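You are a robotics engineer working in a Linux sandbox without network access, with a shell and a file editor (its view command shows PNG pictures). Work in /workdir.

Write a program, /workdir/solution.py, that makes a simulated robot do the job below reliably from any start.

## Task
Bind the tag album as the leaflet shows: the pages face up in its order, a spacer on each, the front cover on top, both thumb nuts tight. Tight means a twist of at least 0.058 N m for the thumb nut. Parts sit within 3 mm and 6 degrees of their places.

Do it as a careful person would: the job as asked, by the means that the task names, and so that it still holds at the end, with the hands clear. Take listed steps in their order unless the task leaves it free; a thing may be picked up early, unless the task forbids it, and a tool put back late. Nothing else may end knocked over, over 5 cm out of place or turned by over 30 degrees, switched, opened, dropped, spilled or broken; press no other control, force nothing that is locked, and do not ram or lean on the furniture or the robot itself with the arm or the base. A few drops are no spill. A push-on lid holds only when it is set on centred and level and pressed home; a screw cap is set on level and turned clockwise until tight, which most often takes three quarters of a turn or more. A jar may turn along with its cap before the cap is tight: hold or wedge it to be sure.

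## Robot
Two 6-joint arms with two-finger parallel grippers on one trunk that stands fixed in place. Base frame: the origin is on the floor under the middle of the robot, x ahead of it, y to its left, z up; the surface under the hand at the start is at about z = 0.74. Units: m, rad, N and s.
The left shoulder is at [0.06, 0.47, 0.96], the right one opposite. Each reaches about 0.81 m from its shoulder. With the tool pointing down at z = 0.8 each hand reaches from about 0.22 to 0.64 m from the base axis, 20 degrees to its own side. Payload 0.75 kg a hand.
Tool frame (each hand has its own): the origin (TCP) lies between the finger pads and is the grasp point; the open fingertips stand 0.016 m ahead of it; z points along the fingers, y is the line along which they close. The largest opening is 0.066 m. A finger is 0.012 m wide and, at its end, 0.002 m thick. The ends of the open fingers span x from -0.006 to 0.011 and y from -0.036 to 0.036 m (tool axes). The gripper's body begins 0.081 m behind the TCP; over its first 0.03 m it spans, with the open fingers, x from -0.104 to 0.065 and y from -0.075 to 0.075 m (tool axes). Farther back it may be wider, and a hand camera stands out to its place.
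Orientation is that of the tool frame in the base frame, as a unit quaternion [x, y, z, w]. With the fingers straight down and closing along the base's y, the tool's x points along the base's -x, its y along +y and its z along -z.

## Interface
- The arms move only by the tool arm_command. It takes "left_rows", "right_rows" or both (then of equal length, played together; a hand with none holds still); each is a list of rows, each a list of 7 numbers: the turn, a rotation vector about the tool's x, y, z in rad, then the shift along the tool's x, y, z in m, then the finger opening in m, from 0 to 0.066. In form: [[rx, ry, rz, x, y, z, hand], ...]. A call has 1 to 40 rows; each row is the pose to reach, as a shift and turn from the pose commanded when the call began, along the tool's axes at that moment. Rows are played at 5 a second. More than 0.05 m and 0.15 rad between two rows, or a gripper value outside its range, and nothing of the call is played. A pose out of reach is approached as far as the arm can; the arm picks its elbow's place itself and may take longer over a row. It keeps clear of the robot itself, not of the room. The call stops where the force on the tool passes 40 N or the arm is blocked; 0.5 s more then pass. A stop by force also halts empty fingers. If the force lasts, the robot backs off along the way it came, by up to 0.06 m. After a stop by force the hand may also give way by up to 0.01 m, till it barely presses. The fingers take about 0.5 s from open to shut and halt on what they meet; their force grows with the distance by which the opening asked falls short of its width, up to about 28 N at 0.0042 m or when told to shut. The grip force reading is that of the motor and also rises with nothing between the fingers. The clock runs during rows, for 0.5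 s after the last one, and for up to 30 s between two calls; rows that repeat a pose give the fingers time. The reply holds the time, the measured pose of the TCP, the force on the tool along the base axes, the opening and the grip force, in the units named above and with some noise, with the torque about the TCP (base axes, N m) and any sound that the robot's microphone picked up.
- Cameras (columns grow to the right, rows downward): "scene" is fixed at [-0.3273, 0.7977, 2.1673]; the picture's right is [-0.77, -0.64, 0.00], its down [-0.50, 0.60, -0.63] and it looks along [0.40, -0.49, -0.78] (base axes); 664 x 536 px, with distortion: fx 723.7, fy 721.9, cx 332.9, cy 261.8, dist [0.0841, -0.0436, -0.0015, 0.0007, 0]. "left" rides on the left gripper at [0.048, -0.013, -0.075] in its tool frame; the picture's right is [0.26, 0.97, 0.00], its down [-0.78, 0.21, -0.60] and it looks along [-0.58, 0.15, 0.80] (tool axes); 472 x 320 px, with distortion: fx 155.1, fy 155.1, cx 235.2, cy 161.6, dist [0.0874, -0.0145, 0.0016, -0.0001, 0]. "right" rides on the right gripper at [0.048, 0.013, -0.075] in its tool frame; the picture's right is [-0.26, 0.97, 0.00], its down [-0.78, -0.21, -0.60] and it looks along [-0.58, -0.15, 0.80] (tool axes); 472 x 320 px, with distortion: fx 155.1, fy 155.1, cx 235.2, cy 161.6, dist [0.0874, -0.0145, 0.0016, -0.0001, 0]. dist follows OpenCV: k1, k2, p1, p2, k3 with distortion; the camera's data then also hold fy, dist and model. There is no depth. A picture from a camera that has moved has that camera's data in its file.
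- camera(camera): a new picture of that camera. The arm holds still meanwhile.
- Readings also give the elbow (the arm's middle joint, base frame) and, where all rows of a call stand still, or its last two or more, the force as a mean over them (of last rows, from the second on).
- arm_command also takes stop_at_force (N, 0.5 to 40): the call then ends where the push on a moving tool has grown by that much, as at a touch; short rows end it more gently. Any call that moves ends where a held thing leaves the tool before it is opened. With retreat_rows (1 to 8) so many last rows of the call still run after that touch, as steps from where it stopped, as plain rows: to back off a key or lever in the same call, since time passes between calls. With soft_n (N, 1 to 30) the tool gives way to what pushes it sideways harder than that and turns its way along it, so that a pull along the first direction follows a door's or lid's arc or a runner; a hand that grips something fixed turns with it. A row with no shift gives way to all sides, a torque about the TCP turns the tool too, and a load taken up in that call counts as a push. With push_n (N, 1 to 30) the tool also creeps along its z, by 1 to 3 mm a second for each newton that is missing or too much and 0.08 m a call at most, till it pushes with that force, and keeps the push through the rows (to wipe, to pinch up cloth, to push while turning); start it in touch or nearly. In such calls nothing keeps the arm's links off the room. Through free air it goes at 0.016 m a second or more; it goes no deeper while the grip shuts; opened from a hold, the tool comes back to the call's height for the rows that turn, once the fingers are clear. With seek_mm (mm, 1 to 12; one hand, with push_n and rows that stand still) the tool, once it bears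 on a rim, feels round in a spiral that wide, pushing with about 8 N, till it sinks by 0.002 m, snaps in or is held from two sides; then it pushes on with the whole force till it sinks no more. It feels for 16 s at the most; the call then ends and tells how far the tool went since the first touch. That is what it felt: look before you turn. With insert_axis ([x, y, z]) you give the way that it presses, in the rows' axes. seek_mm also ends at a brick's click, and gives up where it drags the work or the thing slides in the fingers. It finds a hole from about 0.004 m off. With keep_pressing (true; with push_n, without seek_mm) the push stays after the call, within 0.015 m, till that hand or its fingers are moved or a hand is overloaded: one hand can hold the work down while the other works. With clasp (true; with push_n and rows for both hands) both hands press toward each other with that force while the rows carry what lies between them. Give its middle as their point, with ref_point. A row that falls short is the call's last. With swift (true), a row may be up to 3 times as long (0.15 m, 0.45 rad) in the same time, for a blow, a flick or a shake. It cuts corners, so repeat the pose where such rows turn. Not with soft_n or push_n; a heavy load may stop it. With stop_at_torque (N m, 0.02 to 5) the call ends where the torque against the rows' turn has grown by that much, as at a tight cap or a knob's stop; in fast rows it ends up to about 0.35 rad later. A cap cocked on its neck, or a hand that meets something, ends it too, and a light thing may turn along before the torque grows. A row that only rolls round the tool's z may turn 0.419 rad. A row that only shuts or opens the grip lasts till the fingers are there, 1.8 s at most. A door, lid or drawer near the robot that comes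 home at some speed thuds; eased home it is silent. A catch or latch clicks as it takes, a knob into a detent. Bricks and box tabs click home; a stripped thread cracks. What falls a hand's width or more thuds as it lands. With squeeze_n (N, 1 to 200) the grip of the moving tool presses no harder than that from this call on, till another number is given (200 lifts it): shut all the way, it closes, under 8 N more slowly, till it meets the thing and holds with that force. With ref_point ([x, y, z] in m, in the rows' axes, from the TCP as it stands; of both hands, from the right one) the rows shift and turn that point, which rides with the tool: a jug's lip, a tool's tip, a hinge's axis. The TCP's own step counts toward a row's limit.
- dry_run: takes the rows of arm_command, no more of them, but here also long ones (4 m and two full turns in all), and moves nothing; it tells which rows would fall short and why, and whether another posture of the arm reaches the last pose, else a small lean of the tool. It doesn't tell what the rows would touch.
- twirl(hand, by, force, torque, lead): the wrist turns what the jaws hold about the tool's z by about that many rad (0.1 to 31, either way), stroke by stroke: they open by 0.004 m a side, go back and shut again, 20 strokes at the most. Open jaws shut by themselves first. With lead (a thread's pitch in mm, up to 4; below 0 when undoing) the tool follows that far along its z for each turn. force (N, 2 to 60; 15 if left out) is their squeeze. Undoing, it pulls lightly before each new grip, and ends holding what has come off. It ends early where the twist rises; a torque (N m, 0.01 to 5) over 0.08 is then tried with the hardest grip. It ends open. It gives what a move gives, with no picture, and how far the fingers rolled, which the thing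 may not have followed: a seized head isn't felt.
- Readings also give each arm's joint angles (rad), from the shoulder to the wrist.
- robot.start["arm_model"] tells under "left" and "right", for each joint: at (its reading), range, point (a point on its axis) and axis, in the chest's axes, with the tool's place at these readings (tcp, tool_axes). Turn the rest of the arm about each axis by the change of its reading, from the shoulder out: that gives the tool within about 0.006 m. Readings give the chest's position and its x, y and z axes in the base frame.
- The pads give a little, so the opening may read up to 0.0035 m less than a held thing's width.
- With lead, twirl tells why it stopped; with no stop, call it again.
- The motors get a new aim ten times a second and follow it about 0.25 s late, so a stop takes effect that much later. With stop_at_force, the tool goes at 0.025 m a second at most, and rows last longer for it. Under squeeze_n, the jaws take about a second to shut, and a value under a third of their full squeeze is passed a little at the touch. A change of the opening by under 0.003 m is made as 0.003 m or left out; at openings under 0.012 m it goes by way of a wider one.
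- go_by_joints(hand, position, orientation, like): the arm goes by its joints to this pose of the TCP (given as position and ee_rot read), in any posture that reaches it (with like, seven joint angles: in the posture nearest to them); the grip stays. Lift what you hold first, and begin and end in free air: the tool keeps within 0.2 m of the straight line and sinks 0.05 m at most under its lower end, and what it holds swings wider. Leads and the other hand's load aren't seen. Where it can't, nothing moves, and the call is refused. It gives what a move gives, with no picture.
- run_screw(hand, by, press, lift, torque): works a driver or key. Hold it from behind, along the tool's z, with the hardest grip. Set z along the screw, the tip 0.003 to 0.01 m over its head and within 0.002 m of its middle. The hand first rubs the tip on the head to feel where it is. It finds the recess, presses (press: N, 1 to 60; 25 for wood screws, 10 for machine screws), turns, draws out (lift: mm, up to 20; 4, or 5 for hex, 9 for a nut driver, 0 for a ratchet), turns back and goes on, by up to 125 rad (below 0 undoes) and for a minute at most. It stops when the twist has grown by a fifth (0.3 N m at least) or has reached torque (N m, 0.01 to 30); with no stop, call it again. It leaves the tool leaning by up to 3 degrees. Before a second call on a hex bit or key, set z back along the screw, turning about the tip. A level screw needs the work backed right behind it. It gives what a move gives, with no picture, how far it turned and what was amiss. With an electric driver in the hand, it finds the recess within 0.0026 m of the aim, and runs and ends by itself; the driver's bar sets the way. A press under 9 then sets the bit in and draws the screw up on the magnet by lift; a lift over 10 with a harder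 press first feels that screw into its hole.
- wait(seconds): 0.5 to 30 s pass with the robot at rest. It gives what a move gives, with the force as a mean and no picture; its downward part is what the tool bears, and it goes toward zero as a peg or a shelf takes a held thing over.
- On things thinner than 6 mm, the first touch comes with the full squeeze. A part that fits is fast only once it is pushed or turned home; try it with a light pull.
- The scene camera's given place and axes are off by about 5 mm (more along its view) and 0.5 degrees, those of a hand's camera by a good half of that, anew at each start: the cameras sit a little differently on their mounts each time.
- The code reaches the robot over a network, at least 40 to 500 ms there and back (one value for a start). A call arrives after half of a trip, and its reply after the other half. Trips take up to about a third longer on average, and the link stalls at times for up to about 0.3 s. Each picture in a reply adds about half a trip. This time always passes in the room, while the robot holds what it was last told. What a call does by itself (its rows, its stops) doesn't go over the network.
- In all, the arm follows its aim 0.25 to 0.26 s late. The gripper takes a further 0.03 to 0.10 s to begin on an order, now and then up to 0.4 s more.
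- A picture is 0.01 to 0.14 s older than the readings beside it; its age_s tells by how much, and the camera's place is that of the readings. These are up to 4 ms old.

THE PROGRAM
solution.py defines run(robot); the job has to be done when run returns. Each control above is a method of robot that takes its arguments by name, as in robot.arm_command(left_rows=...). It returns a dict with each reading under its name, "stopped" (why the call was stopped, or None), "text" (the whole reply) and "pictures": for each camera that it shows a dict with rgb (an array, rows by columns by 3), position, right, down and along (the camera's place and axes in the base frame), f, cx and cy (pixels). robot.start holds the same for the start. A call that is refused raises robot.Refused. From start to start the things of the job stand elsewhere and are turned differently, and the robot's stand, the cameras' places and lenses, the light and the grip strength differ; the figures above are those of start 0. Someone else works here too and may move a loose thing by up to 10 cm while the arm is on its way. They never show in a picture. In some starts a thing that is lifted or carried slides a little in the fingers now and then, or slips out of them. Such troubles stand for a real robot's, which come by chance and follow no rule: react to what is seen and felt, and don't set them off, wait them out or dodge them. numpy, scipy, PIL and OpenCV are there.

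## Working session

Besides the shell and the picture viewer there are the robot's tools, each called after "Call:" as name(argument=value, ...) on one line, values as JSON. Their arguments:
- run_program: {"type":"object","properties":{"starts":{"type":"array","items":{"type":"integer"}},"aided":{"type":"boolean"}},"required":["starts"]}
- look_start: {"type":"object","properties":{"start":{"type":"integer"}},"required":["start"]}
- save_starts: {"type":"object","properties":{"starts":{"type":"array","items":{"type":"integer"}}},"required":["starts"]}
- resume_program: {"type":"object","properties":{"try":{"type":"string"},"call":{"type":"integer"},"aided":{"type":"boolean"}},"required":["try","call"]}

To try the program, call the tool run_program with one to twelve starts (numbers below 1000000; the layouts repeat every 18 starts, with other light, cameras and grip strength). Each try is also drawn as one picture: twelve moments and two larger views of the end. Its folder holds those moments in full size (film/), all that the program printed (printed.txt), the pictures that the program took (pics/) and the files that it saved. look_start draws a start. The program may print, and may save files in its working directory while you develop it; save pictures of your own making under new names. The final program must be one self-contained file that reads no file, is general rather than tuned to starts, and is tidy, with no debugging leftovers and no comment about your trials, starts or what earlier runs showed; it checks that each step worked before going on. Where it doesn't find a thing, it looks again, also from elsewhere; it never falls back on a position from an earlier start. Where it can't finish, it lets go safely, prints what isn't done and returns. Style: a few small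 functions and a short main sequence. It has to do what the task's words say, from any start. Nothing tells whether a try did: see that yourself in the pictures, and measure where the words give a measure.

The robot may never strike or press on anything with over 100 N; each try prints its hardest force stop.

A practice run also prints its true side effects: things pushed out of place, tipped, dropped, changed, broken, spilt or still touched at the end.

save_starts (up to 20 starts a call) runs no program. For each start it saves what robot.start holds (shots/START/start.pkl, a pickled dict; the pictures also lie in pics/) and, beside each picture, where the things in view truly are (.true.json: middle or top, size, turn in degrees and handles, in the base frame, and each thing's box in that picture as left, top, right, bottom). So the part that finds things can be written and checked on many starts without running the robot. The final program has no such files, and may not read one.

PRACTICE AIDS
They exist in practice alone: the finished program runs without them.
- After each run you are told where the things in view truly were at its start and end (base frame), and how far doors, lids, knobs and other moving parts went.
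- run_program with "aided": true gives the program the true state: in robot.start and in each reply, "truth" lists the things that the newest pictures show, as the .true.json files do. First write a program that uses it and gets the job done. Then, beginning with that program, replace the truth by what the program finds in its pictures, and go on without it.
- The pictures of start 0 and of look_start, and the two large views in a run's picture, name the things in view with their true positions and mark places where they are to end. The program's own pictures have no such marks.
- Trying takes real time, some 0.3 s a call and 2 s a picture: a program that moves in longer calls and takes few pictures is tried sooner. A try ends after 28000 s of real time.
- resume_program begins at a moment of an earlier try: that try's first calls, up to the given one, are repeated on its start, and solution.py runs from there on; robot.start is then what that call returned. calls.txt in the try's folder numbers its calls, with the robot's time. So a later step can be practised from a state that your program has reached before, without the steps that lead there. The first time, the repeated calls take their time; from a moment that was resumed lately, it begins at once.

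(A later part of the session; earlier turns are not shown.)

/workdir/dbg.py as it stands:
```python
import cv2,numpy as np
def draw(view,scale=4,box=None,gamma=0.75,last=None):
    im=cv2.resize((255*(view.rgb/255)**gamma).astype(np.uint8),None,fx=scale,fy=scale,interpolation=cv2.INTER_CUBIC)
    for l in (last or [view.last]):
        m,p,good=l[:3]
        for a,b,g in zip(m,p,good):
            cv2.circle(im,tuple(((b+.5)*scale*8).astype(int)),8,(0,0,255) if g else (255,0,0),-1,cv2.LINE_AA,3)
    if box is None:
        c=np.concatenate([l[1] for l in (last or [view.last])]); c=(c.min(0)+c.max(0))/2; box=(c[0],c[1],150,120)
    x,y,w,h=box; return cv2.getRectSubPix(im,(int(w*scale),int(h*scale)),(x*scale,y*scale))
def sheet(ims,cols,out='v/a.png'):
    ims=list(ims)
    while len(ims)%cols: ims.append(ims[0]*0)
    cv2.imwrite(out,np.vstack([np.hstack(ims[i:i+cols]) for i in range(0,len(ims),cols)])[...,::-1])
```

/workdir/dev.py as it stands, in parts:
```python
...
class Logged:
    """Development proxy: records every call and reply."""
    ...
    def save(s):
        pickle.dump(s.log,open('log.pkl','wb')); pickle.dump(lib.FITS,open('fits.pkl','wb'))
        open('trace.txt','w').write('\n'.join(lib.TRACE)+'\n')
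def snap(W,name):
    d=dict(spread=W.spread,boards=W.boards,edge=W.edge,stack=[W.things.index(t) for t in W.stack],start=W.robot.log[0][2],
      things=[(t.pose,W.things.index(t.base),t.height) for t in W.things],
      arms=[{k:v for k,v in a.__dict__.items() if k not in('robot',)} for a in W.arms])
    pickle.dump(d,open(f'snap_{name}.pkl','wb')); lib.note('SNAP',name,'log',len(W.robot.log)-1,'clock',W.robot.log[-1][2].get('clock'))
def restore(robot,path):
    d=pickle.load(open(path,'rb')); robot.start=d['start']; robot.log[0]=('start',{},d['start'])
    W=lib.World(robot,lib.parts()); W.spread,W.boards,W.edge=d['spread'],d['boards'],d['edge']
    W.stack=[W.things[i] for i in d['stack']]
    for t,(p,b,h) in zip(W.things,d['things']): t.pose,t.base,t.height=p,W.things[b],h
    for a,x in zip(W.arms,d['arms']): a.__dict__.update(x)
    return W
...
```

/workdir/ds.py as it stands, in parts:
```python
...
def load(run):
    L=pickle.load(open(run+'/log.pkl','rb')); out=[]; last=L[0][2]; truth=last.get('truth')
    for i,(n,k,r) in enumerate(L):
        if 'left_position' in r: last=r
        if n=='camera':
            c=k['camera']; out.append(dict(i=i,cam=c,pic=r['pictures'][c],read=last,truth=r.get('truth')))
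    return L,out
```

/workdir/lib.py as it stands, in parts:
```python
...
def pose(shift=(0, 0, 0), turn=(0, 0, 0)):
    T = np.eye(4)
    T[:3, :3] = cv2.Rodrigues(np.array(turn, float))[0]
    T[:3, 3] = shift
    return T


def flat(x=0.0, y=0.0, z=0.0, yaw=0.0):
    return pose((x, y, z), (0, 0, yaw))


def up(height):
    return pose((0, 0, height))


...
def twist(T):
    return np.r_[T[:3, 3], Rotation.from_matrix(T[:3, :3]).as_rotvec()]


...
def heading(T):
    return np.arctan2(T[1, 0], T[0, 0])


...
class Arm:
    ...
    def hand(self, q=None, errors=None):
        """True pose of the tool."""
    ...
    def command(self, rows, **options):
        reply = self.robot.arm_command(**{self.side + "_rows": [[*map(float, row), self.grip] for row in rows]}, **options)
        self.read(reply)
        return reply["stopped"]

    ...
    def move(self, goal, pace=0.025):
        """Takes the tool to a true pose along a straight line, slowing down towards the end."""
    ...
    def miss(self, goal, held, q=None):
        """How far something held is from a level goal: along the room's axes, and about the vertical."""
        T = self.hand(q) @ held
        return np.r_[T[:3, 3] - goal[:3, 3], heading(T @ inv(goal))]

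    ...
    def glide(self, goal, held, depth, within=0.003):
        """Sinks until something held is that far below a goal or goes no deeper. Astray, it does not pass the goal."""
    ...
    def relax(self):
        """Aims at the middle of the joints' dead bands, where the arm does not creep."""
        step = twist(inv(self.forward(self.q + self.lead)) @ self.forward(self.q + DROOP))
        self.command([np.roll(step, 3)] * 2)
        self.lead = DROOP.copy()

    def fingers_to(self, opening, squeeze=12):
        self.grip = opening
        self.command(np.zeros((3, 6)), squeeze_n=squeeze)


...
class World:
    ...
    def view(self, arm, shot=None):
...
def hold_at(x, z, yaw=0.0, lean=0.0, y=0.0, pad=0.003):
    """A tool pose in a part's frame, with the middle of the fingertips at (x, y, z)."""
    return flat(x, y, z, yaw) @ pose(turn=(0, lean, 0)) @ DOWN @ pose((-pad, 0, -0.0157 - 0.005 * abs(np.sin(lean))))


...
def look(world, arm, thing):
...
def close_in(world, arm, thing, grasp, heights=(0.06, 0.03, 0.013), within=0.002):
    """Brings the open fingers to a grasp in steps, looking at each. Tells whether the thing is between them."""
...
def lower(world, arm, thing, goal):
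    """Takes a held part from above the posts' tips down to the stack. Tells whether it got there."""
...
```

```bash
cd /workdir; cat src/h_bind.py src/m_dbg.py; cat solution.py; cat tv.sh; ls runs | tail -8
```

```text
# ---------------------------------------------------------------- binding

BRACE = hold_at(0.108, -0.001, 0, 0.6)


def roles(world, T):
    """The hand on the side of the album's free end, and the other one."""
    return world.arms if heading(T) > 0 else world.arms[::-1]


def handy(world, T, lean=0.15):
    """Whether both hands, leaning by no more than that, can work on an album that lies at this pose."""
    helper, worker = roles(world, T)
    jobs = [(helper, BRACE), (helper, hold_at(0, 0.003, 0, lean)), (worker, hold_at(0.025 + ASIDE, 0.003, 0, -lean))]
    jobs += [(worker, hold_at(0, 0.04, 0, y=y)) for y in (-0.017, 0.017)]
    return all(reaches(arm, T @ tool) for arm, tool in jobs)


def work_site(world):
    """The handy place that the album is most easily brought to."""
    album = world.album
    for lean in (0, 0.15):
        sites = []
        for side in (1, -1):
            free = spots(world, album, side * np.arange(0.7, 1.8, 0.2), (0.3, -0.02 * side, 1.5 * side))
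            sites += islice((spot for spot in islice(free, 100)
                             if all(handy(world, pose((0.005, y, 0)) @ spot, lean) for y in (-0.005, 0.005))), 1)
        if sites:
            return max(sites, key=lambda site: abs(np.sin(heading(site))) + 0.1 * (heading(site) > 0))
    raise Trouble("there is no room to work on the album")


def lay_out(world):
    """Brings the album to where both hands can work on it."""
    album = world.album
    for _ in range(5):
        if album.pose is None:
            find(world, album)
        if handy(world, album.pose):
            return
        site = work_site(world)
        note('site', twist(site))
        arm, _ = fetch(world, album, site, False)
        set_down(world, arm, album, site)
        if not look(world, arm, album):
            find(world, album)
    raise Trouble("the album cannot be brought within reach")


def aim_at_posts(world, arm, thing, seat):
    """Holds a thing beside the posts and measures both in one picture. Tells whether both are there."""
    for _ in range(4):
        before = world.album.pose
        aim = aside(before @ up(0.008) @ seat @ inv(arm.held()))
        if arm.plan(aim) is None:
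            return False
        if norm(arm.hand()[:2, 3] - aim[:2, 3]) > 0.03:
            arm.move(up(0.015) @ aim)
        arm.move(aim, pace=0.01)
        view = world.view(arm)
        if not (in_hand(arm, view, thing) and world.see_album(arm, view)):
            return False
        note('album moved', twist(inv(before) @ world.album.pose) * 1e3)
        if norm(twist(inv(aim) @ arm.hand())[:3]) + norm(twist(inv(before) @ world.album.pose)[:3]) < 0.006:
            break
    return True


def lower(world, arm, thing, goal):
    """Takes a held part from above the posts' tips down to the stack. Tells whether it got there."""
    top, doubt = world.stack[-1], 0.0025 if thing.shape is SPACER else 0.0012
    tips = -carry(inv(arm.held()), TIPS)[2] - thing.shape.thick
    gap = POST - top.height - max(0.5 * MM, tips + 0.002 - SPACER.thick * (top.shape is SPACER))
    arm.move(up(0.01) @ goal @ inv(arm.held()), pace=0.01)
    for depth in (0.003, 0.008, min(gap, 0.017)):
        held = arm.held()
        arm.glide(goal, held, depth, 1.1 * MM)
        if not in_hand(arm, world.view(arm), thing):
            return False
        note('depth', depth * 1e3, arm.miss(goal, arm.held()) * 1e3, twist(inv(held) @ arm.held()) * 1e3)
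        if arm.miss(goal, arm.held())[2] > doubt - depth or norm(twist(inv(held) @ arm.held())[3:]) > 0.4:
            return False
    for depth in np.linspace(depth, gap, 1 + int(np.ceil((gap - depth) / 0.016)))[1:]:
        arm.move(up(-depth) @ goal @ inv(arm.held()), pace=0.004)
    note('low', gap * 1e3, arm.miss(goal, arm.held()) * 1e3)
    return arm.miss(goal, arm.held())[2] < 0.005 - gap


def thread(world, arm, thing, turn):
    """Puts a held part over the posts and lowers it onto the stack."""
    seat = up(POST + thing.shape.thick) @ turn
    for _ in range(8):
        if not aim_at_posts(world, arm, thing, seat):
            return False
        goal = world.album.pose @ seat
        if lower(world, arm, thing, goal):
            return True
        arm.move(up(0.012 - arm.miss(goal, arm.held())[2]) @ arm.hand(), pace=0.004)
    return False


def add_layer(world, thing):
    album = world.album
    for _ in range(4):
        lay_out(world)
        height = world.stack[-1].height + thing.shape.thick
        arm, turn = fetch(world, thing, album.pose @ up(height), True)
        if not thread(world, arm, thing, turn):
            raise Trouble("not threaded")
        let_go(arm)
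        thing.base, thing.height = album, height
        world.stack.append(thing)
        if look(world, arm, album):
            return
        raise Trouble("not seated")


TRACE = []
def note(*a):
    f = lambda x: round(float(x), 2) if isinstance(x, (float, np.floating)) else np.round(x, 2 if np.abs(x).max() < 3.2 else 1).tolist() if isinstance(x, np.ndarray) else x
    TRACE.append(' '.join(str(f(x)) for x in a))
def dbg(tag, world, view):
    if world is not None:
        l = world.last
        note('  see', tag, np.array(world.score), l and l[0] and l[0][3], l and l[0] and twist(inv(l[1]) @ l[0][0]) * 1e3)
    FITS.append((tag, view.shot['rgb'], getattr(view, 'last', None), len(TRACE)))
FITS = []
import sys
sys.path.insert(0,'/workdir')
from dev import *
from lib import *
def nuts(robot):
    T=robot.log[-1][2].get('truth') or []
    return [(t['name'][:1],t['centre'],t['yaw']) for t in T if t['name'] in('thumb nut',) and abs(t['centre'][1])<0.1]
def run(robot):
    robot=Logged(robot)
    try:
        W=restore(robot,'/workdir/runs/023_start6/snap_set.pkl'); arm,helper=W.arms; nut=W.things[12]
        T=arm.hand()@arm.held(); let_go(arm,0.027); W.place(nut,T,STRAYED); note(look(W,arm,W.album),nuts(robot))
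        grasp=flat(yaw=heading(W.album.pose)+1.75+0.785-heading(nut.pose))@hold_at(0,-0.015,pad=0)
        arm.move(up(0.04)@nut.pose@grasp)
        brace=hold_at(0.114,W.stack[-1].height-0.006,0,0.6)
        helper.grip=OPEN
        for h in (0.06,0.015):
            helper.move(up(h)@W.album.pose@brace); note('brace',look(W,helper,W.album))
        helper.glide(W.album.pose,inv(brace),0); helper.relax()
        note(close_in(W,arm,nut,grasp,(0.03,0.013),0.001),twist(inv(nut.pose@grasp)@arm.hand())*1e3); arm.relax(); snap(W,'braced')
        for k in range(24):
            arm.fingers_to(0.0,10); w=arm.width; t0=arm.reply['left_ft_torque'][2]
            st=arm.command([[0,0,a,0,0,0] for a in np.linspace(0,1.57,7)[1:]],stop_at_torque=0.04); t1=arm.reply['left_ft_torque'][2]; q=arm.q[5]
            arm.fingers_to(0.026)
            if st: print(k,st,q,t0,t1); break
            arm.command([[0,0,-a,0,0,0] for a in np.linspace(0,1.57,5)[1:]])
            if k%2: W.view(arm); print(k,w,t0,t1,round(q,2),(arm.hand()[:3,3]*1e3).round(1),nuts(robot))
        snap(W,'8')
    except Exception: print(traceback.format_exc()[-600:])
    finally: robot.save()
#!/bin/sh
# tv.sh RUN FROM TO [all]: compact trace
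python3 - "$@" <<'P'
import sys,re
run,lo,hi=sys.argv[1],int(sys.argv[2]),int(sys.argv[3]); al=len(sys.argv)>4
L=open(f'/workdir/runs/{run}/trace.txt').read().split('\n')
if lo<0: lo+=len(L)
g=''
for i,l in enumerate(L,1):
    if not lo<=i<=hi: continue
    l=re.sub(r'(\d\.\d)\d+(?=[,\]])',r'\1',l.replace(', ',',')) if 'TRUTH' not in l and 'site' not in l and 'plan' not in l else l.replace(', ',',')
    if 'glide' in l: g+=' '+l[10:].rsplit(',',1)[0]; continue
    if g: print('   g',g); g=''
    if l.startswith('  see') and not al: continue
    print(i,l[:190])
P
020_start6
021_start3
021_start6
022_start6
023_start6
024_start6
025_start6
026_start6
```

```bash
cd /workdir; cat runs/026_start6/printed.txt | cut -c1-220; tail -5 runs/026_start6/calls.txt | cut -c1-300; python3 - <<'P'
import pickle
L=pickle.load(open('runs/026_start6/log.pkl','rb'))
print(len(L))
for n,k,c in L[-6:]:
    print(n,{a:b for a,b in k.items() if 'rows' not in a}); print(c['text'][:900]); print()
print([t for t in L[-1][2].get('truth',[])][:20])
P
```

```text
1 0.0174 0.0 0.06 0.47 [392.2  20.5 800.5] [('t', [0.388, 0.015, 0.794], -160.0)]
3 0.0174 0.0 0.05 0.47 [392.3  19.6 801.5] [('t', [0.388, 0.016, 0.794], 22.0)]
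5 0.0174 -0.03 0.07 0.47 [393.   19.2 802.5] [('t', [0.389, 0.016, 0.794], -154.0)]
7 0.0174 0.0 0.03 0.47 [392.7  19.6 803. ] [('t', [0.389, 0.015, 0.793], 31.0)]
9 0.0162 0.01 -0.01 0.47 [392.   20.  803.3] [('t', [0.39, 0.019, 0.793], -142.0)]
11 0.0171 0.02 0.06 0.47 [393.6  19.4 803. ] [('t', [0.389, 0.015, 0.792], 45.0)]
13 0.0171 -0.02 0.03 0.48 [393.1  19.  803.1] [('t', [0.388, 0.015, 0.792], -134.0)]
15 0.0171 0.02 0.01 0.47 [392.9  20.  804.1] [('t', [0.388, 0.016, 0.792], 47.0)]
17 0.0171 0.01 0.03 0.47 [393.1  19.5 804.3] [('t', [0.388, 0.014, 0.791], -133.0)]
19 0.0171 -0.03 0.0 0.47 [393.6  18.7 804.7] [('t', [0.388, 0.015, 0.791], 47.0)]
21 0.0171 0.01 0.0 0.47 [393.1  19.2 803.4] [('t', [0.389, 0.015, 0.79], -134.0)]
23 0.0171 0.0 0.03 0.47 [393.4  18.7 803.9] [('t', [0.389, 0.015, 0.79], 47.0)]
691 1351.7 s arm_command
692 1354.4 s arm_command
693 1356.9 s arm_command
694 1358.5 s arm_command
695 1358.7 s camera
139
arm_command {}
clock: 1349.7
left_position: [0.3876, 0.0127, 0.8053]
left_ee_rot: [-0.508, 0.862, -0.005, 0.006]
left_wrist_force: [4.9, -6.9, 0.4]
left_ft_torque: [0.2, 0.06, -0.03]
left_width: 0.0261
left_grasp_force: 0.0
left_joint angles: [0.953, 0.916, 0.0, 0.96, -0.01, 1.255, 2.019]
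left_elbow: [0.2188, 0.246, 1.0949]
right_position: [0.3825, -0.1156, 0.7925]
right_ee_rot: [0.614, 0.733, 0.176, -0.233]
right_wrist_force: [0.1, 0.3, 0.4]
right_ft_torque: [-0.02, 0.03, 0.0]
right_width: 0.0658
right_grasp_force: 0.0
right_joint angles: [0.614, 0.597, 0.0, 1.78, 0.888, 0.73, 1.337]
right_elbow: [0.2378, -0.3441, 1.1751]
left joints allow a turn about the tool's z of: [5.061, -0.873]
chest position: [0.0, 0.0002, 0.9599]
chest axes: [[1.0, 0.0, 0.0], [0.0, 1.0, 0.0], [0.0, 0.0, 1.0]]

arm_command {'squeeze_n': 10}
clock: 1351.7
left_position: [0.3875, 0.0125, 0.8051]
left_ee_rot: [-0.514, 0.858, -0.005, 0.005]
left_wrist_force: [4.1, -7.4, 1.3]
left_mean force: [4.64, -6.64, 0.91]
left_ft_torque: [0.15, 0.12, 0.0]
left_width: 0.0171
left_grasp_force: 8.1
left_joint angles: [0.953, 0.916, 0.0, 0.962, -0.009, 1.253, 2.032]
left_elbow: [0.2191, 0.247, 1.095]
right_position: [0.3825, -0.1156, 0.7925]
right_ee_rot: [0.614, 0.733, 0.176, -0.233]
right_wrist_force: [0.0, 0.4, -0.2]
right_mean force: [0.12, -0.1, -0.19]
right_ft_torque: [-0.02, 0.01, -0.02]
right_width: 0.0658
right_grasp_force: 0.1
right_joint angles: [0.614, 0.597, 0.0, 1.78, 0.888, 0.73, 1.337]
right_elbow: [0.2378, -0.3441, 1.1751]
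left joints allow a turn about the tool's z of: [5.061, -0.873]
chest position: [0.0, 0.0002, 0.9599]
chest axes: [[1.0, 0.0, 0.0], [0.0, 1.0, 0.0], [0.0, 0.0, 1.0]]

arm_command {'stop_at_torque': 0.04}
clock: 1354.4
left_position: [0.3871, 0.0138, 0.8055]
left_ee_rot: [0.239, 0.971, 0.002, 0.005]
left_wrist_force: [-5.9, 7.8, -0.7]
left_ft_torque: [-0.18, -0.13, 0.03]
left_width: 0.0171
left_grasp_force: 8.4
left_joint angles: [0.953, 0.916, 0.0, 0.96, -0.01, 1.262, 0.469]
left_elbow: [0.2191, 0.247, 1.095]
right_position: [0.3825, -0.1156, 0.7925]
right_ee_rot: [0.614, 0.733, 0.176, -0.233]
right_wrist_force: [-0.3, -0.5, 0.2]
right_ft_torque: [-0.01, 0.0, 0.0]
right_width: 0.0658
right_grasp_force: 0.1
right_joint angles: [0.614, 0.597, 0.0, 1.78, 0.888, 0.73, 1.337]
right_elbow: [0.2378, -0.3441, 1.1751]
left joints allow a turn about the tool's z of: [3.491, -2.443]
chest position: [0.0, 0.0002, 0.9599]
chest axes: [[1.0, 0.0, 0.0], [0.0, 1.0, 0.0], [0.0, 0.0, 1.0]]

arm_command {'squeeze_n': 12}
clock: 1356.9
left_position: [0.3871, 0.0138, 0.8056]
left_ee_rot: [0.241, 0.971, 0.002, 0.005]
left_wrist_force: [-0.5, 1.2, 0.6]
left_mean force: [-0.75, 1.29, -0.22]
left_ft_torque: [-0.01, 0.0, 0.0]
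left_width: 0.0261
left_grasp_force: 0.0
left_joint angles: [0.953, 0.916, 0.0, 0.96, -0.01, 1.262, 0.468]
left_elbow: [0.2191, 0.247, 1.095]
right_position: [0.3825, -0.1156, 0.7925]
right_ee_rot: [0.614, 0.733, 0.176, -0.233]
right_wrist_force: [-0.2, -0.3, 0.1]
right_mean force: [-0.02, -0.06, 0.18]
right_ft_torque: [0.02, 0.01, -0.02]
right_width: 0.0658
right_grasp_force: 0.1
right_joint angles: [0.614, 0.597, 0.0, 1.78, 0.888, 0.73, 1.337]
right_elbow: [0.2378, -0.3441, 1.1751]
left joints allow a turn about the tool's z of: [3.491, -2.443]
chest position: [0.0, 0.0002, 0.9599]
chest axes: [[1.0, 0.0, 0.0], [0.0, 1.0, 0.0], [0.0, 0.0, 1.0]]

arm_command {}
clock: 1358.5
left_position: [0.3878, 0.0128, 0.8055]
left_ee_rot: [-0.509, 0.861, -0.005, 0.006]
left_wrist_force: [2.3, -2.5, 0.6]
left_ft_torque: [0.1, 0.05, -0.02]
left_width: 0.0261
left_grasp_force: 0.1
left_joint angles: [0.953, 0.916, 0.0, 0.96, -0.01, 1.255, 2.023]
left_elbow: [0.2191, 0.247, 1.095]
right_position: [0.3825, -0.1156, 0.7925]
right_ee_rot: [0.614, 0.733, 0.176, -0.233]
right_wrist_force: [0.5, 1.3, 0.2]
right_ft_torque: [0.0, 0.03, 0.0]
right_width: 0.0658
right_grasp_force: 0.0
right_joint angles: [0.614, 0.597, 0.0, 1.78, 0.888, 0.73, 1.337]
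right_elbow: [0.2378, -0.3441, 1.1751]
left joints allow a turn about the tool's z of: [5.061, -0.873]
chest position: [0.0, 0.0002, 0.9599]
chest axes: [[1.0, 0.0, 0.0], [0.0, 1.0, 0.0], [0.0, 0.0, 1.0]]

camera {'camera': 'left'}
taken

[{'name': 'back cover', 'centre': [0.374, -0.042, 0.767], 'size': [0.135, 0.058, 0.054], 'yaw': -88.0, 'tilt': 0, 'foot_top_z': [0.74, 0.793]}, {'name': 'album page', 'centre': [0.375, -0.042, 0.746], 'size': [0.135, 0.058, 0.007], 'yaw': -88.0, 'tilt': 0, 'foot_top_z': [0.743, 0.75]}, {'name': 'spine spacer', 'centre': [0.372, 0.015, 0.748], 'size': [0.018, 0.058, 0.005], 'yaw': -88.0, 'tilt': 0, 'foot_top_z': [0.745, 0.75]}, {'name': 'album page', 'centre': [0.374, -0.042, 0.754], 'size': [0.135, 0.058, 0.007], 'yaw': -88.0, 'tilt': 0, 'foot_top_z': [0.75, 0.757]}, {'name': 'spine spacer', 'centre': [0.372, 0.014, 0.77], 'size': [0.018, 0.058, 0.005], 'yaw': -88.0, 'tilt': 0, 'foot_top_z': [0.768, 0.773]}, {'name': 'album page', 'centre': [0.375, -0.043, 0.761], 'size': [0.135, 0.058, 0.007], 'yaw': -87.0, 'tilt': 0, 'foot_top_z': [0.758, 0.765]}, {'name': 'spine spacer', 'centre': [0.373, 0.014, 0.778], 'size': [0.018, 0.058, 0.005], 'yaw': 93.0, 'tilt': 0, 'foot_top_z': [0.775, 0.78]}, {'name': 'album page', 'centre': [0.375, -0.043, 0.769], 'size': [0.135, 0.058, 0.007], 'yaw': -88.0, 'tilt': 0, 'foot_top_z': [0.765, 0.772]}, {'name': 'spine spacer', 'centre': [0.372, 0.015, 0.763], 'size': [0.018, 0.058, 0.005], 'yaw': 92.0, 'tilt': 0, 'foot_top_z': [0.76, 0.765]}, {'name': 'album page', 'centre': [0.374, -0.042, 0.776], 'size': [0.135, 0.058, 0.007], 'yaw': -88.0, 'tilt': 0, 'foot_top_z': [0.772, 0.78]}, {'name': 'spine spacer', 'centre': [0.371, 0.014, 0.755], 'size': [0.018, 0.058, 0.005], 'yaw': 93.0, 'tilt': 0, 'foot_top_z':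 [0.753, 0.758]}, {'name': 'front cover', 'centre': [0.376, -0.042, 0.782], 'size': [0.135, 0.058, 0.003], 'yaw': -87.0, 'tilt': 0, 'foot_top_z': [0.78, 0.783]}, {'name': 'thumb nut', 'centre': [0.389, 0.015, 0.79], 'size': [0.018, 0.018, 0.014], 'yaw': 47.0, 'tilt': 0, 'foot_top_z': [0.783, 0.797]}, {'name': 'thumb nut', 'centre': [0.607, -0.27, 0.755], 'size': [0.018, 0.018, 0.014], 'yaw': -147.0, 'tilt': 0, 'foot_top_z': [0.748, 0.761]}, {'name': 'page board', 'centre': [0.502, 0.217, 0.748], 'size': [0.24, 0.3, 0.016], 'yaw': -86.0, 'tilt': 0, 'foot_top_z': [0.74, 0.756]}, {'name': 'cover board', 'centre': [0.474, -0.341, 0.748], 'size': [0.24, 0.3, 0.016], 'yaw': -89.0, 'tilt': 0, 'foot_top_z': [0.74, 0.756]}]
```

```bash
cd /workdir; cat > solution.py <<'E'
import sys
sys.path.insert(0,'/workdir')
from dev import *
from lib import *
def nuts(robot):
    T=robot.log[-1][2].get('truth') or []
    return [(t['name'][:1],t['centre'],t['yaw']) for t in T if t['name'] in('thumb nut','front cover') and abs(t['centre'][1])<0.1]
def run(robot):
    robot=Logged(robot)
    try:
        W=restore(robot,'/workdir/runs/026_start6/snap_8.pkl'); arm,helper=W.arms; nut=W.things[12]
        stops=0
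        for k in range(12):
            arm.fingers_to(0.0,10); w=arm.width; t0=arm.reply['left_ft_torque'][2]; q0=arm.q[5]
            st=arm.command([[0,0,a,0,0,0] for a in np.linspace(0,1.57,7)[1:]],stop_at_torque=0.04); t1=arm.reply['left_ft_torque'][2]; q=arm.q[5]; txt=arm.reply['text']
            arm.fingers_to(0.026)
            W.view(arm); print(k,st,w,t0,t1,round(q0,2),round(q,2),(arm.hand()[:3,3]*1e3).round(1),nuts(robot), 'SOUND' if 'sound' in txt.lower() else '')
            arm.command([[0,0,-a,0,0,0] for a in np.linspace(0,2.03-q,5)[1:]])
            if st:
                stops+=1
                if stops==1: print(txt[:300])
                if stops==3: break
        snap(W,'9')
    except Exception: print(traceback.format_exc()[-600:])
    finally: robot.save()
E
```

```text
(no output)
```

Call:
resume_program(try="026_start6", call=695, aided=true)

```text
start 6: the program ran to its end; ended at 1468 s after 60 calls; force stops 0; side effects: none; picture: runs/027_start6/film.png
truly, at the start (base frame, m): back cover middle [0.512, -0.055, 0.767], turned -58.0 degrees; album page middle [0.6, 0.259, 0.76], turned -86.0 degrees; spine spacer middle [0.409, 0.116, 0.758], turned -86.0 degrees; album page middle [0.375, -0.377, 0.76], turned -89.0 degrees; spine spacer middle [0.509, 0.123, 0.758], turned -86.0 degrees; album page middle [0.4, 0.245, 0.76], turned -86.0 degrees; spine spacer middle [0.608, 0.129, 0.758], turned -86.0 degrees; album page middle [0.475, -0.376, 0.76], turned -89.0 degrees; spine spacer middle [0.373, -0.247, 0.758], turned -89.0 degrees; album page middle [0.5, 0.252, 0.76], turned -86.0 degrees; spine spacer middle [0.473, -0.246, 0.758], turned -89.0 degrees; front cover middle [0.575, -0.375, 0.757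], turned -89.0 degrees; thumb nut middle [0.548, -0.251, 0.755], turned 91.0 degrees; thumb nut middle [0.607, -0.27, 0.755], turned -147.0 degrees; cover board middle [0.474, -0.341, 0.748], turned -89.0 degrees; page board middle [0.502, 0.217, 0.748], turned -86.0 degrees
truly, at the end (base frame, m): back cover middle [0.392, -0.018, 0.767], turned -86.0 degrees; album page middle [0.392, -0.018, 0.746], turned -86.0 degrees; spine spacer middle [0.388, 0.039, 0.748], turned -86.0 degrees; album page middle [0.391, -0.018, 0.754], turned -86.0 degrees; spine spacer middle [0.387, 0.038, 0.77], turned -86.0 degrees; album page middle [0.393, -0.018, 0.761], turned -85.0 degrees; spine spacer middle [0.388, 0.039, 0.777], turned 91.0 degrees; album page middle [0.392, -0.019, 0.769], turned -86.0 degrees; spine spacer middle [0.387, 0.039, 0.763], turned 94.0 degrees; album page middle [0.391, -0.018, 0.776], turned -87.0 degrees; spine spacer middle [0.387, 0.038, 0.755], turned 95.0 degrees; front cover middle [0.389, -0.018, 0.781], turned -89.0 degrees; thumb nut middle [0.405, 0.04, 0.79], turned 125.0 degrees; thumb nut middle [0.607, -0.27, 0.755], turned -147.0 degrees; page board middle [0.502, 0.217, 0.748], turned -86.0 degrees; cover board middle [0.474, -0.341, 0.748], turned -89.0 degrees
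0 None 0.0171 0.02 0.06 2.03 0.47 [394.   19.5 803.9] [('f', [0.377, -0.042, 0.781], -87.0), ('t', [0.39, 0.015, 0.79], -42.0)] 
1 None 0.0171 0.0 0.04 2.02 0.47 [393.4  20.3 803.8] [('f', [0.376, -0.041, 0.781], -87.0), ('t', [0.389, 0.016, 0.79], -129.0)] 
2 None 0.0174 0.03 0.0 2.01 0.46 [393.3  20.6 804.6] [('f', [0.377, -0.042, 0.781], -88.0), ('t', [0.391, 0.015, 0.79], 154.0)] 
3 None 0.0174 0.0 0.01 2.02 0.46 [393.1  20.1 804.6] [('f', [0.382, -0.047, 0.781], -91.0), ('t', [0.399, 0.009, 0.79], 116.0)] 
4 None 0.0264 -0.51 0.02 1.98 0.46 [392.5  18.5 804.4] [('f', [0.391, -0.032, 0.781], -93.0), ('t', [0.41, 0.025, 0.79], 120.0)] 
5 None 0.0 0.0 -0.03 2.02 0.46 [391.5  18.8 805.3] [('f', [0.389, -0.018, 0.781], -89.0), ('t', [0.405, 0.04, 0.79], 125.0)] 
6 None 0.0 0.06 0.0 2.02 0.47 [392.5  18.3 805.6] [('f', [0.389, -0.018, 0.781], -89.0), ('t', [0.405, 0.04, 0.79], 125.0)] 
7 None 0.0 -0.01 -0.01 2.02 0.45 [393.   18.2 805.6] [('f', [0.389, -0.018, 0.781], -89.0), ('t', [0.405, 0.04, 0.79], 125.0)] 
8 None 0.0 0.0 -0.03 2.02 0.46 [392.6  19.  805.6] [('f', [0.389, -0.018, 0.781], -89.0), ('t', [0.405, 0.04, 0.79], 125.0)] 
9 None 0.0 0.03 0.0 2.02 0.46 [393.3  18.5 805. ] [('f', [0.389, -0.018, 0.781], -89.0), ('t', [0.405, 0.04, 0.79], 125.0)] 
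10 None 0.0 0.03 -0.02 2.02 0.46 [393.   18.9 805.2] [('f', [0.389, -0.018, 0.781], -89.0), ('t', [0.405, 0.04, 0.79], 125.0)] 
11 None 0.0 -0.04 0.0 2.02 0.46 [392.1  19.6 804.5] [('f', [0.389, -0.018, 0.781], -89.0), ('t', [0.405, 0.04, 0.79], 125.0)]
```

```bash
cd /workdir; ls runs/027_start6 runs/027_start6/film | head -50; cat runs/027_start6/calls.txt | sed -n '690,720p'
```

```text
runs/027_start6:
calls.txt
film
film.png
fits.pkl
log.pkl
pics
printed.txt
snap_9.pkl
solution.py
trace.txt

runs/027_start6/film:
00_1110s.png
01_1169s.png
02_1169s.png
03_1232s.png
04_1232s.png
05_1297s.png
06_1297s.png
07_1365s.png
08_1365s.png
09_1437s.png
10_1437s.png
11_1468s.png
690 1349.7 s arm_command
691 1351.7 s arm_command
692 1354.4 s arm_command
693 1356.9 s arm_command
694 1358.5 s arm_command
695 1358.7 s camera
696 1360.6 s arm_command
697 1363.7 s arm_command
698 1365.1 s arm_command
699 1365.4 s camera
700 1367.3 s arm_command
701 1369.2 s arm_command
702 1371.6 s arm_command
703 1373.7 s arm_command
704 1374.0 s camera
705 1375.7 s arm_command
706 1377.5 s arm_command
707 1380.6 s arm_command
708 1382.6 s arm_command
709 1382.9 s camera
710 1384.7 s arm_command
711 1386.6 s arm_command
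712 1389.4 s arm_command
713 1391.4 s arm_command
714 1391.7 s camera
715 1393.5 s arm_command
716 1399.6 s arm_command
717 1401.6 s arm_command
718 1403.2 s arm_command
719 1403.4 s camera
720 1405.2 s arm_command
```

View /workdir/runs/027_start6/film.png

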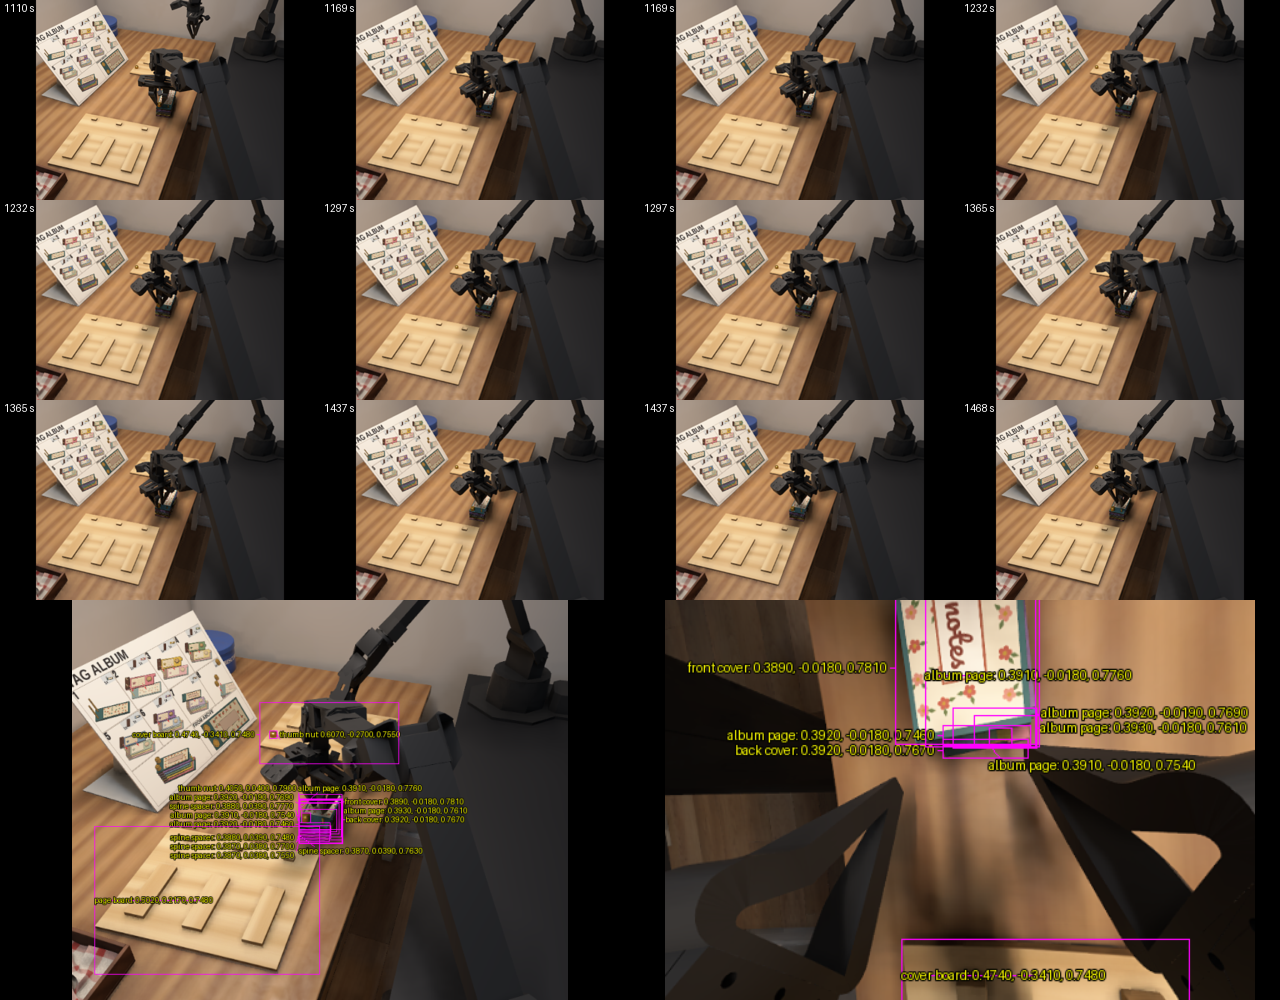

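```bash
cd /workdir; cat > solution.py <<'E'
import sys
sys.path.insert(0,'/workdir')
from dev import *
from lib import *
def nuts(robot):
    T=robot.log[-1][2].get('truth') or []
    return [(t['name'][:1],t['centre'],t['yaw']) for t in T if t['name'] in('thumb nut','front cover','back cover') and abs(t['centre'][1])<0.1]
def run(robot):
    robot=Logged(robot)
    try:
        W=restore(robot,'/workdir/runs/026_start6/snap_8.pkl'); arm,helper=W.arms; nut=W.things[12]
        arm.move(up(0.04)@arm.hand(),pace=0.01); print(look(W,arm,W.album),look(W,arm,nut),twist(nut.pose).round(4),nuts(robot))
        brace=hold_at(0.114,-0.0,0,0.5)
        helper.move(up(0.06)@W.album.pose@brace); print('brace',look(W,helper,W.album),nuts(robot))
        helper.move(up(0.045)@W.album.pose@brace)
        helper.glide(W.album.pose,inv(brace),0); helper.relax(); W.view(helper); print(helper.miss(W.album.pose,inv(brace)).round(4),nuts(robot))
        helper.fingers_to(0,20); W.view(helper); print(helper.width,nuts(robot))
        grasp=flat(yaw=heading(W.album.pose)+1.75+0.785-heading(nut.pose))@hold_at(0,-0.014,pad=0)
        print(close_in(W,arm,nut,grasp,(0.03,0.013),0.001),(twist(inv(nut.pose@grasp)@arm.hand())*1e3).round(1)); arm.relax(); snap(W,'braced')
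        for k in range(4):
            arm.fingers_to(0.0,10); out=[]; qs=arm.q[5]
            for j in range(6):
                arm.command([[0,0,0.13,0,0,0]]+[[0,0,0.26,0,0,0]]*3); t=[arm.reply['left_ft_torque'][2]]+[robot.wait(seconds=0.5)['left_ft_torque'][2] for _ in range(3)]
                W.view(arm); out.append((round(np.mean(t),3),round(arm.q[5]-qs+0.26*(j+1),4),nuts(robot)[-1][2]))
            print(k,arm.width,out,nuts(robot),arm.reply['left_wrist_force'])
            arm.fingers_to(0.026)
            arm.command([[0,0,-a,0,0,0] for a in np.linspace(0,1.56,5)[1:]])
        snap(W,'9')
    except Exception: print(traceback.format_exc()[-600:])
    finally: robot.save()
E
```

```text
(no output)
```

Call:
resume_program(try="026_start6", call=695, aided=true)

```text
start 6: the program ran to its end; ended at 1599 s after 183 calls; force stops 1, the hardest at 40 N; side effects: album purple is still touched; album cover is still touched; album nut0 is still touched; picture: runs/028_start6/film.png
truly, at the start (base frame, m): back cover middle [0.512, -0.055, 0.767], turned -58.0 degrees; album page middle [0.6, 0.259, 0.76], turned -86.0 degrees; spine spacer middle [0.409, 0.116, 0.758], turned -86.0 degrees; album page middle [0.375, -0.377, 0.76], turned -89.0 degrees; spine spacer middle [0.509, 0.123, 0.758], turned -86.0 degrees; album page middle [0.4, 0.245, 0.76], turned -86.0 degrees; spine spacer middle [0.608, 0.129, 0.758], turned -86.0 degrees; album page middle [0.475, -0.376, 0.76], turned -89.0 degrees; spine spacer middle [0.373, -0.247, 0.758], turned -89.0 degrees; album page middle [0.5, 0.252, 0.76], turned -86.0 degrees; spine spacer middle [0.473, -0.246, 0.758], turned -89.0 degrees; front cover middle [0.575, -0.375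, 0.757], turned -89.0 degrees; thumb nut middle [0.548, -0.251, 0.755], turned 91.0 degrees; thumb nut middle [0.607, -0.27, 0.755], turned -147.0 degrees; cover board middle [0.474, -0.341, 0.748], turned -89.0 degrees; page board middle [0.502, 0.217, 0.748], turned -86.0 degrees
truly, at the end (base frame, m): back cover middle [0.382, -0.042, 0.767], turned -88.0 degrees; album page middle [0.383, -0.042, 0.747], turned -88.0 degrees; spine spacer middle [0.381, 0.015, 0.748], turned -87.0 degrees; album page middle [0.382, -0.042, 0.754], turned -88.0 degrees; spine spacer middle [0.38, 0.014, 0.77], turned -87.0 degrees; album page middle [0.384, -0.042, 0.761], turned -87.0 degrees; spine spacer middle [0.381, 0.014, 0.777], turned 93.0 degrees; album page middle [0.384, -0.043, 0.768], turned -87.0 degrees; spine spacer middle [0.38, 0.016, 0.763], turned 93.0 degrees; album page middle [0.383, -0.042, 0.775], turned -87.0 degrees; spine spacer middle [0.379, 0.015, 0.756], turned 93.0 degrees; front cover middle [0.384, -0.042, 0.781], turned -86.0 degrees; thumb nut middle [0.397, 0.015, 0.79], turned 163.0 degrees; thumb nut middle [0.607, -0.27, 0.755], turned -147.0 degrees; page board middle [0.502, 0.217, 0.748], turned -86.0 degrees; cover board middle [0.474, -0.341, 0.748], turned -89.0 degrees
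True True [ 0.3931  0.0185  0.798   0.0111 -0.     -1.4539] [('b', [0.374, -0.042, 0.767], -88.0), ('f', [0.376, -0.042, 0.782], -87.0), ('t', [0.389, 0.015, 0.79], 47.0)]
brace False [('b', [0.374, -0.042, 0.767], -88.0), ('f', [0.376, -0.042, 0.782], -87.0), ('t', [0.389, 0.015, 0.79], 47.0)]
[ 0.0009  0.001   0.0244 -0.002 ] [('b', [0.374, -0.042, 0.767], -88.0), ('f', [0.376, -0.042, 0.78], -87.0), ('t', [0.389, 0.016, 0.79], 47.0)]
0.0571 [('b', [0.377, -0.04, 0.767], -87.0), ('f', [0.378, -0.041, 0.78], -86.0), ('t', [0.391, 0.017, 0.79], 47.0)]
False [ 0.2 -0.6  0.   5.9 -4.1 -4.3]
0 0.0162 [(np.float64(0.038), np.float64(0.0056), 32.0), (np.float64(0.03), np.float64(0.0035), 17.0), (np.float64(0.05), np.float64(0.0049), 2.0), (np.float64(0.015), np.float64(0.0056), -13.0), (np.float64(0.038), np.float64(0.0037), -28.0), (np.float64(0.058), np.float64(0.0039), -43.0)] [('b', [0.38, -0.042, 0.767], -87.0), ('f', [0.382, -0.042, 0.781], -86.0), ('t', [0.394, 0.016, 0.791], -43.0)] [3.9, -3.3, -0.6]
1 0.0165 [(np.float64(0.053), np.float64(0.0146), -58.0), (np.float64(0.055), np.float64(0.0129), -73.0), (np.float64(0.048), np.float64(0.015), -88.0), (np.float64(0.045), np.float64(0.011), -103.0), (np.float64(0.055), np.float64(0.0129), -118.0), (np.float64(0.048), np.float64(0.0115), -133.0)] [('b', [0.379, -0.041, 0.767], -87.0), ('f', [0.381, -0.042, 0.78], -86.0), ('t', [0.393, 0.017, 0.79], -133.0)] [-5.0, 6.6, 0.1]
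2 0.0165 [(np.float64(0.048), np.float64(0.0105), -147.0), (np.float64(0.032), np.float64(0.0088), -162.0), (np.float64(0.045), np.float64(0.0069), -177.0), (np.float64(0.057), np.float64(0.0129), 168.0), (np.float64(0.028), np.float64(0.0104), 153.0), (np.float64(0.025), np.float64(0.009), 138.0)] [('b', [0.38, -0.041, 0.767], -87.0), ('f', [0.381, -0.042, 0.78], -86.0), ('t', [0.394, 0.016, 0.79], 138.0)] [4.7, -3.9, -0.2]
3 0.0113 [(np.float64(0.088), np.float64(0.0147), 134.0), (np.float64(0.02), np.float64(0.0168), 133.0), (np.float64(0.055), np.float64(0.0131), 133.0), (np.float64(0.058), np.float64(0.0084), 132.0), (np.float64(0.038), np.float64(0.0123), 132.0), (np.float64(0.053), np.float64(0.0129), 132.0)] [('b', [0.384, -0.043, 0.767], -89.0), ('f', [0.386, -0.044, 0.78], -88.0), ('t', [0.4, 0.014, 0.79], 132.0)] [-6.0, 7.4, -0.1]
```

```bash
cd /workdir; ./tv.sh 028_start6 1 200 all; cat fv.py; python3 - <<'P'
import pickle
F=pickle.load(open('runs/028_start6/fits.pkl','rb'))
print([(i,f[0],f[3]) for i,f in enumerate(F)])
P
```

```text
1   see top [0.5,0.5] 0.93 [-3.1,3.5,1.2,-0.8,8.2,-60.6]
2   see posts [0.5,0.5] 0.45 [0.7,-0.1,-0.2,-0.1,0.4,13.6]
3   see thumb nut [1.0,0.9] 0.72 [1.2,1.5,-0.6,7.1,4.2,10.5]
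4   see top [0.6,0.1] None None
   g  0.7,0.8,48.2 -0.0,2.0,47.1 -0.5,1.4,45.2 0.4,0.2,43.1 -0.0,-0.7,39.0 -0.5,-0.6,36.8 -0.5,-0.4,33.5 -0.2,0.6,31.1 1.5,0.9,29.6 -0.1,0.4,27.6 -0.2,0.6,26.6 -0.4,0.9,26.6 1.2,1.0,26.9 2.7,0.9,26.6 1.9,1.3,26.1 2.1,1.3,25.5 1.8,1.4,25.3 0.8,1.6,24.9 1.0,1.6,24.8 1.1,2.1,25.2 1.3,2.3,24.9 1.2,2.2,24.8 0.6,1.5,24.5 0.9,1.4,24.6 0.6,1.2,24.5
30   see thumb nut [1.0,0.9] 0.61 [-1.2,2.2,-1.1,6.4,4.4,31.2]
31   see thumb nut [1.0,0.9] 0.59 [0.3,0.1,-0.2,-2.3,-2.9,8.0]
   g  -0.1,-0.8,15.2 -0.2,0.9,11.1 -0.9,1.8,6.9 -1.1,1.2,4.2 -1.0,1.3,1.4 -0.1,-0.4,1.1 0.8,-1.7,0.9 0.4,-1.5,8.0 -1.4,2.0,2.9 -0.0,0.7,2.5 0.5,-0.5,-0.0
43   see thumb nut [1.0,0.8] None None
44 SNAP braced log 51 clock 1435.2
45 STOPPED 183 stopped in row 4 (right hand): the force on the tool passed its limit at 40 N (the readings are from after the stop); the commanded pose is now the measured one
46 SNAP 9 log 183 clock 1599.3
47 
"""fv.py run first last [tagfilter]: draws logged fits"""
import sys,pickle,cv2,numpy as np
from dbg import sheet
F=pickle.load(open(f'runs/{sys.argv[1]}/fits.pkl','rb'))
lo,hi=int(sys.argv[2]),int(sys.argv[3]); tags=sys.argv[4].split(',') if len(sys.argv)>4 and sys.argv[4] else None
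w=int(sys.argv[5]) if len(sys.argv)>5 else 150; sc=480/w; ims=[]
for tag,rgb,last,n in F:
    if not lo<=n<=hi or tags and not any(t in tag for t in tags): continue
    im=cv2.resize((255*(np.asarray(rgb)/255)**0.75).astype(np.uint8),None,fx=sc,fy=sc,interpolation=cv2.INTER_CUBIC); c=(236,120)
    if last is not None:
        for b,g in zip(last[1],last[2]): cv2.circle(im,tuple(((b+.5)*sc*8).astype(int)),8,(0,0,255) if g else (255,0,0),-1,cv2.LINE_AA,3)
        c=(last[1].min(0)+last[1].max(0))/2
    im=cv2.getRectSubPix(im,(480,400),(c[0]*sc,c[1]*sc)); cv2.putText(im,f'{n} {tag}',(4,18),0,0.6,(0,255,0),2); ims.append(im)
print(len(ims)); ims=ims[:int(sys.argv[6]) if len(sys.argv)>6 else 8]; sheet(ims,4 if len(ims)>6 else min(3,len(ims)))
[(0, 'top', 1), (1, 'posts', 2), (2, 'thumb nut', 3), (3, 'top', 4), (4, 'thumb nut', 30), (5, 'thumb nut', 31), (6, 'thumb nut', 43)]
```

```bash
cd /workdir; python3 - <<'P'
import pickle,cv2,numpy as np,glob
print(sorted(glob.glob('runs/028_start6/pics/*.png'))[:12])
L=pickle.load(open('runs/028_start6/log.pkl','rb'))
ims=[]
for i,(n,k,c) in enumerate(L):
    if n=='camera' and i<56:
        p=c['pictures'][k['camera']]['rgb']; im=cv2.resize((255*(np.asarray(p)/255)**0.7).astype(np.uint8),None,fx=1.0,fy=1.0); cv2.putText(im,f'{i} {k["camera"]}',(4,18),0,0.6,(0,255,0),2); ims.append(im)
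print(len(ims))
ims=ims[:9]
while len(ims)%3: ims.append(ims[0]*0)
cv2.imwrite('v/a.png',np.vstack([np.hstack(ims[i:i+3]) for i in range(0,len(ims),3)])[...,::-1])
for i,(n,k,c) in enumerate(L):
    if n=='arm_command' and 6<i<36 and 'right_rows' in k: print(i,c['right_wrist_force'],c['right_position'])
P
```

```text
['runs/028_start6/pics/757_left.png', 'runs/028_start6/pics/759_left.png', 'runs/028_start6/pics/760_left.png', 'runs/028_start6/pics/762_right.png', 'runs/028_start6/pics/790_right.png', 'runs/028_start6/pics/792_right.png', 'runs/028_start6/pics/794_left.png', 'runs/028_start6/pics/796_left.png', 'runs/028_start6/pics/808_left.png', 'runs/028_start6/pics/815_left.png', 'runs/028_start6/pics/820_left.png', 'runs/028_start6/pics/825_left.png']
8
7 [-2.7, -1.4, 3.2] [0.3809, -0.1113, 0.8037]
8 [-3.4, -1.8, 2.1] [0.3809, -0.1118, 0.8023]
9 [-1.7, -1.0, 2.8] [0.3815, -0.113, 0.8004]
10 [-2.7, -2.4, 2.0] [0.3813, -0.1138, 0.7972]
11 [-2.2, -2.9, 2.7] [0.3809, -0.1136, 0.7952]
12 [-2.8, -3.3, 3.3] [0.3806, -0.1134, 0.792]
13 [-3.8, -3.7, 2.0] [0.3809, -0.1124, 0.79]
14 [-0.3, -2.2, 3.1] [0.382, -0.112, 0.7886]
15 [-4.1, -3.7, 4.4] [0.381, -0.1125, 0.787]
16 [-4.9, -4.2, 7.4] [0.3809, -0.1123, 0.7862]
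17 [-3.5, -4.1, 7.7] [0.3811, -0.1119, 0.7859]
18 [-1.4, -2.1, 9.1] [0.3823, -0.1118, 0.7857]
19 [-1.5, -2.5, 10.2] [0.3828, -0.112, 0.7854]
20 [-3.7, -3.7, 11.5] [0.3823, -0.1116, 0.7849]
21 [-3.4, -2.7, 14.5] [0.3821, -0.1116, 0.7843]
22 [-4.9, -3.4, 16.4] [0.3821, -0.1115, 0.7841]
23 [-4.3, -4.1, 16.7] [0.382, -0.1113, 0.7839]
24 [-1.9, -3.3, 18.6] [0.382, -0.1113, 0.7838]
25 [0.9, -1.6, 20.8] [0.382, -0.1108, 0.7838]
26 [-4.4, -3.4, 20.7] [0.3818, -0.1107, 0.7836]
27 [-1.9, -0.1, 21.3] [0.3818, -0.1108, 0.7835]
28 [-4.3, -1.5, 22.1] [0.3818, -0.1114, 0.7832]
29 [-0.7, 1.3, 23.6] [0.382, -0.1115, 0.783]
30 [-5.0, -2.4, 24.9] [0.3819, -0.1117, 0.7829]
31 [-1.9, -0.6, 28.8] [0.382, -0.112, 0.7828]
32 [0.9, 1.0, 22.5] [0.3821, -0.1119, 0.7826]
34 [-1.4, 1.8, 23.2] [0.3812, -0.1116, 0.7828]
```

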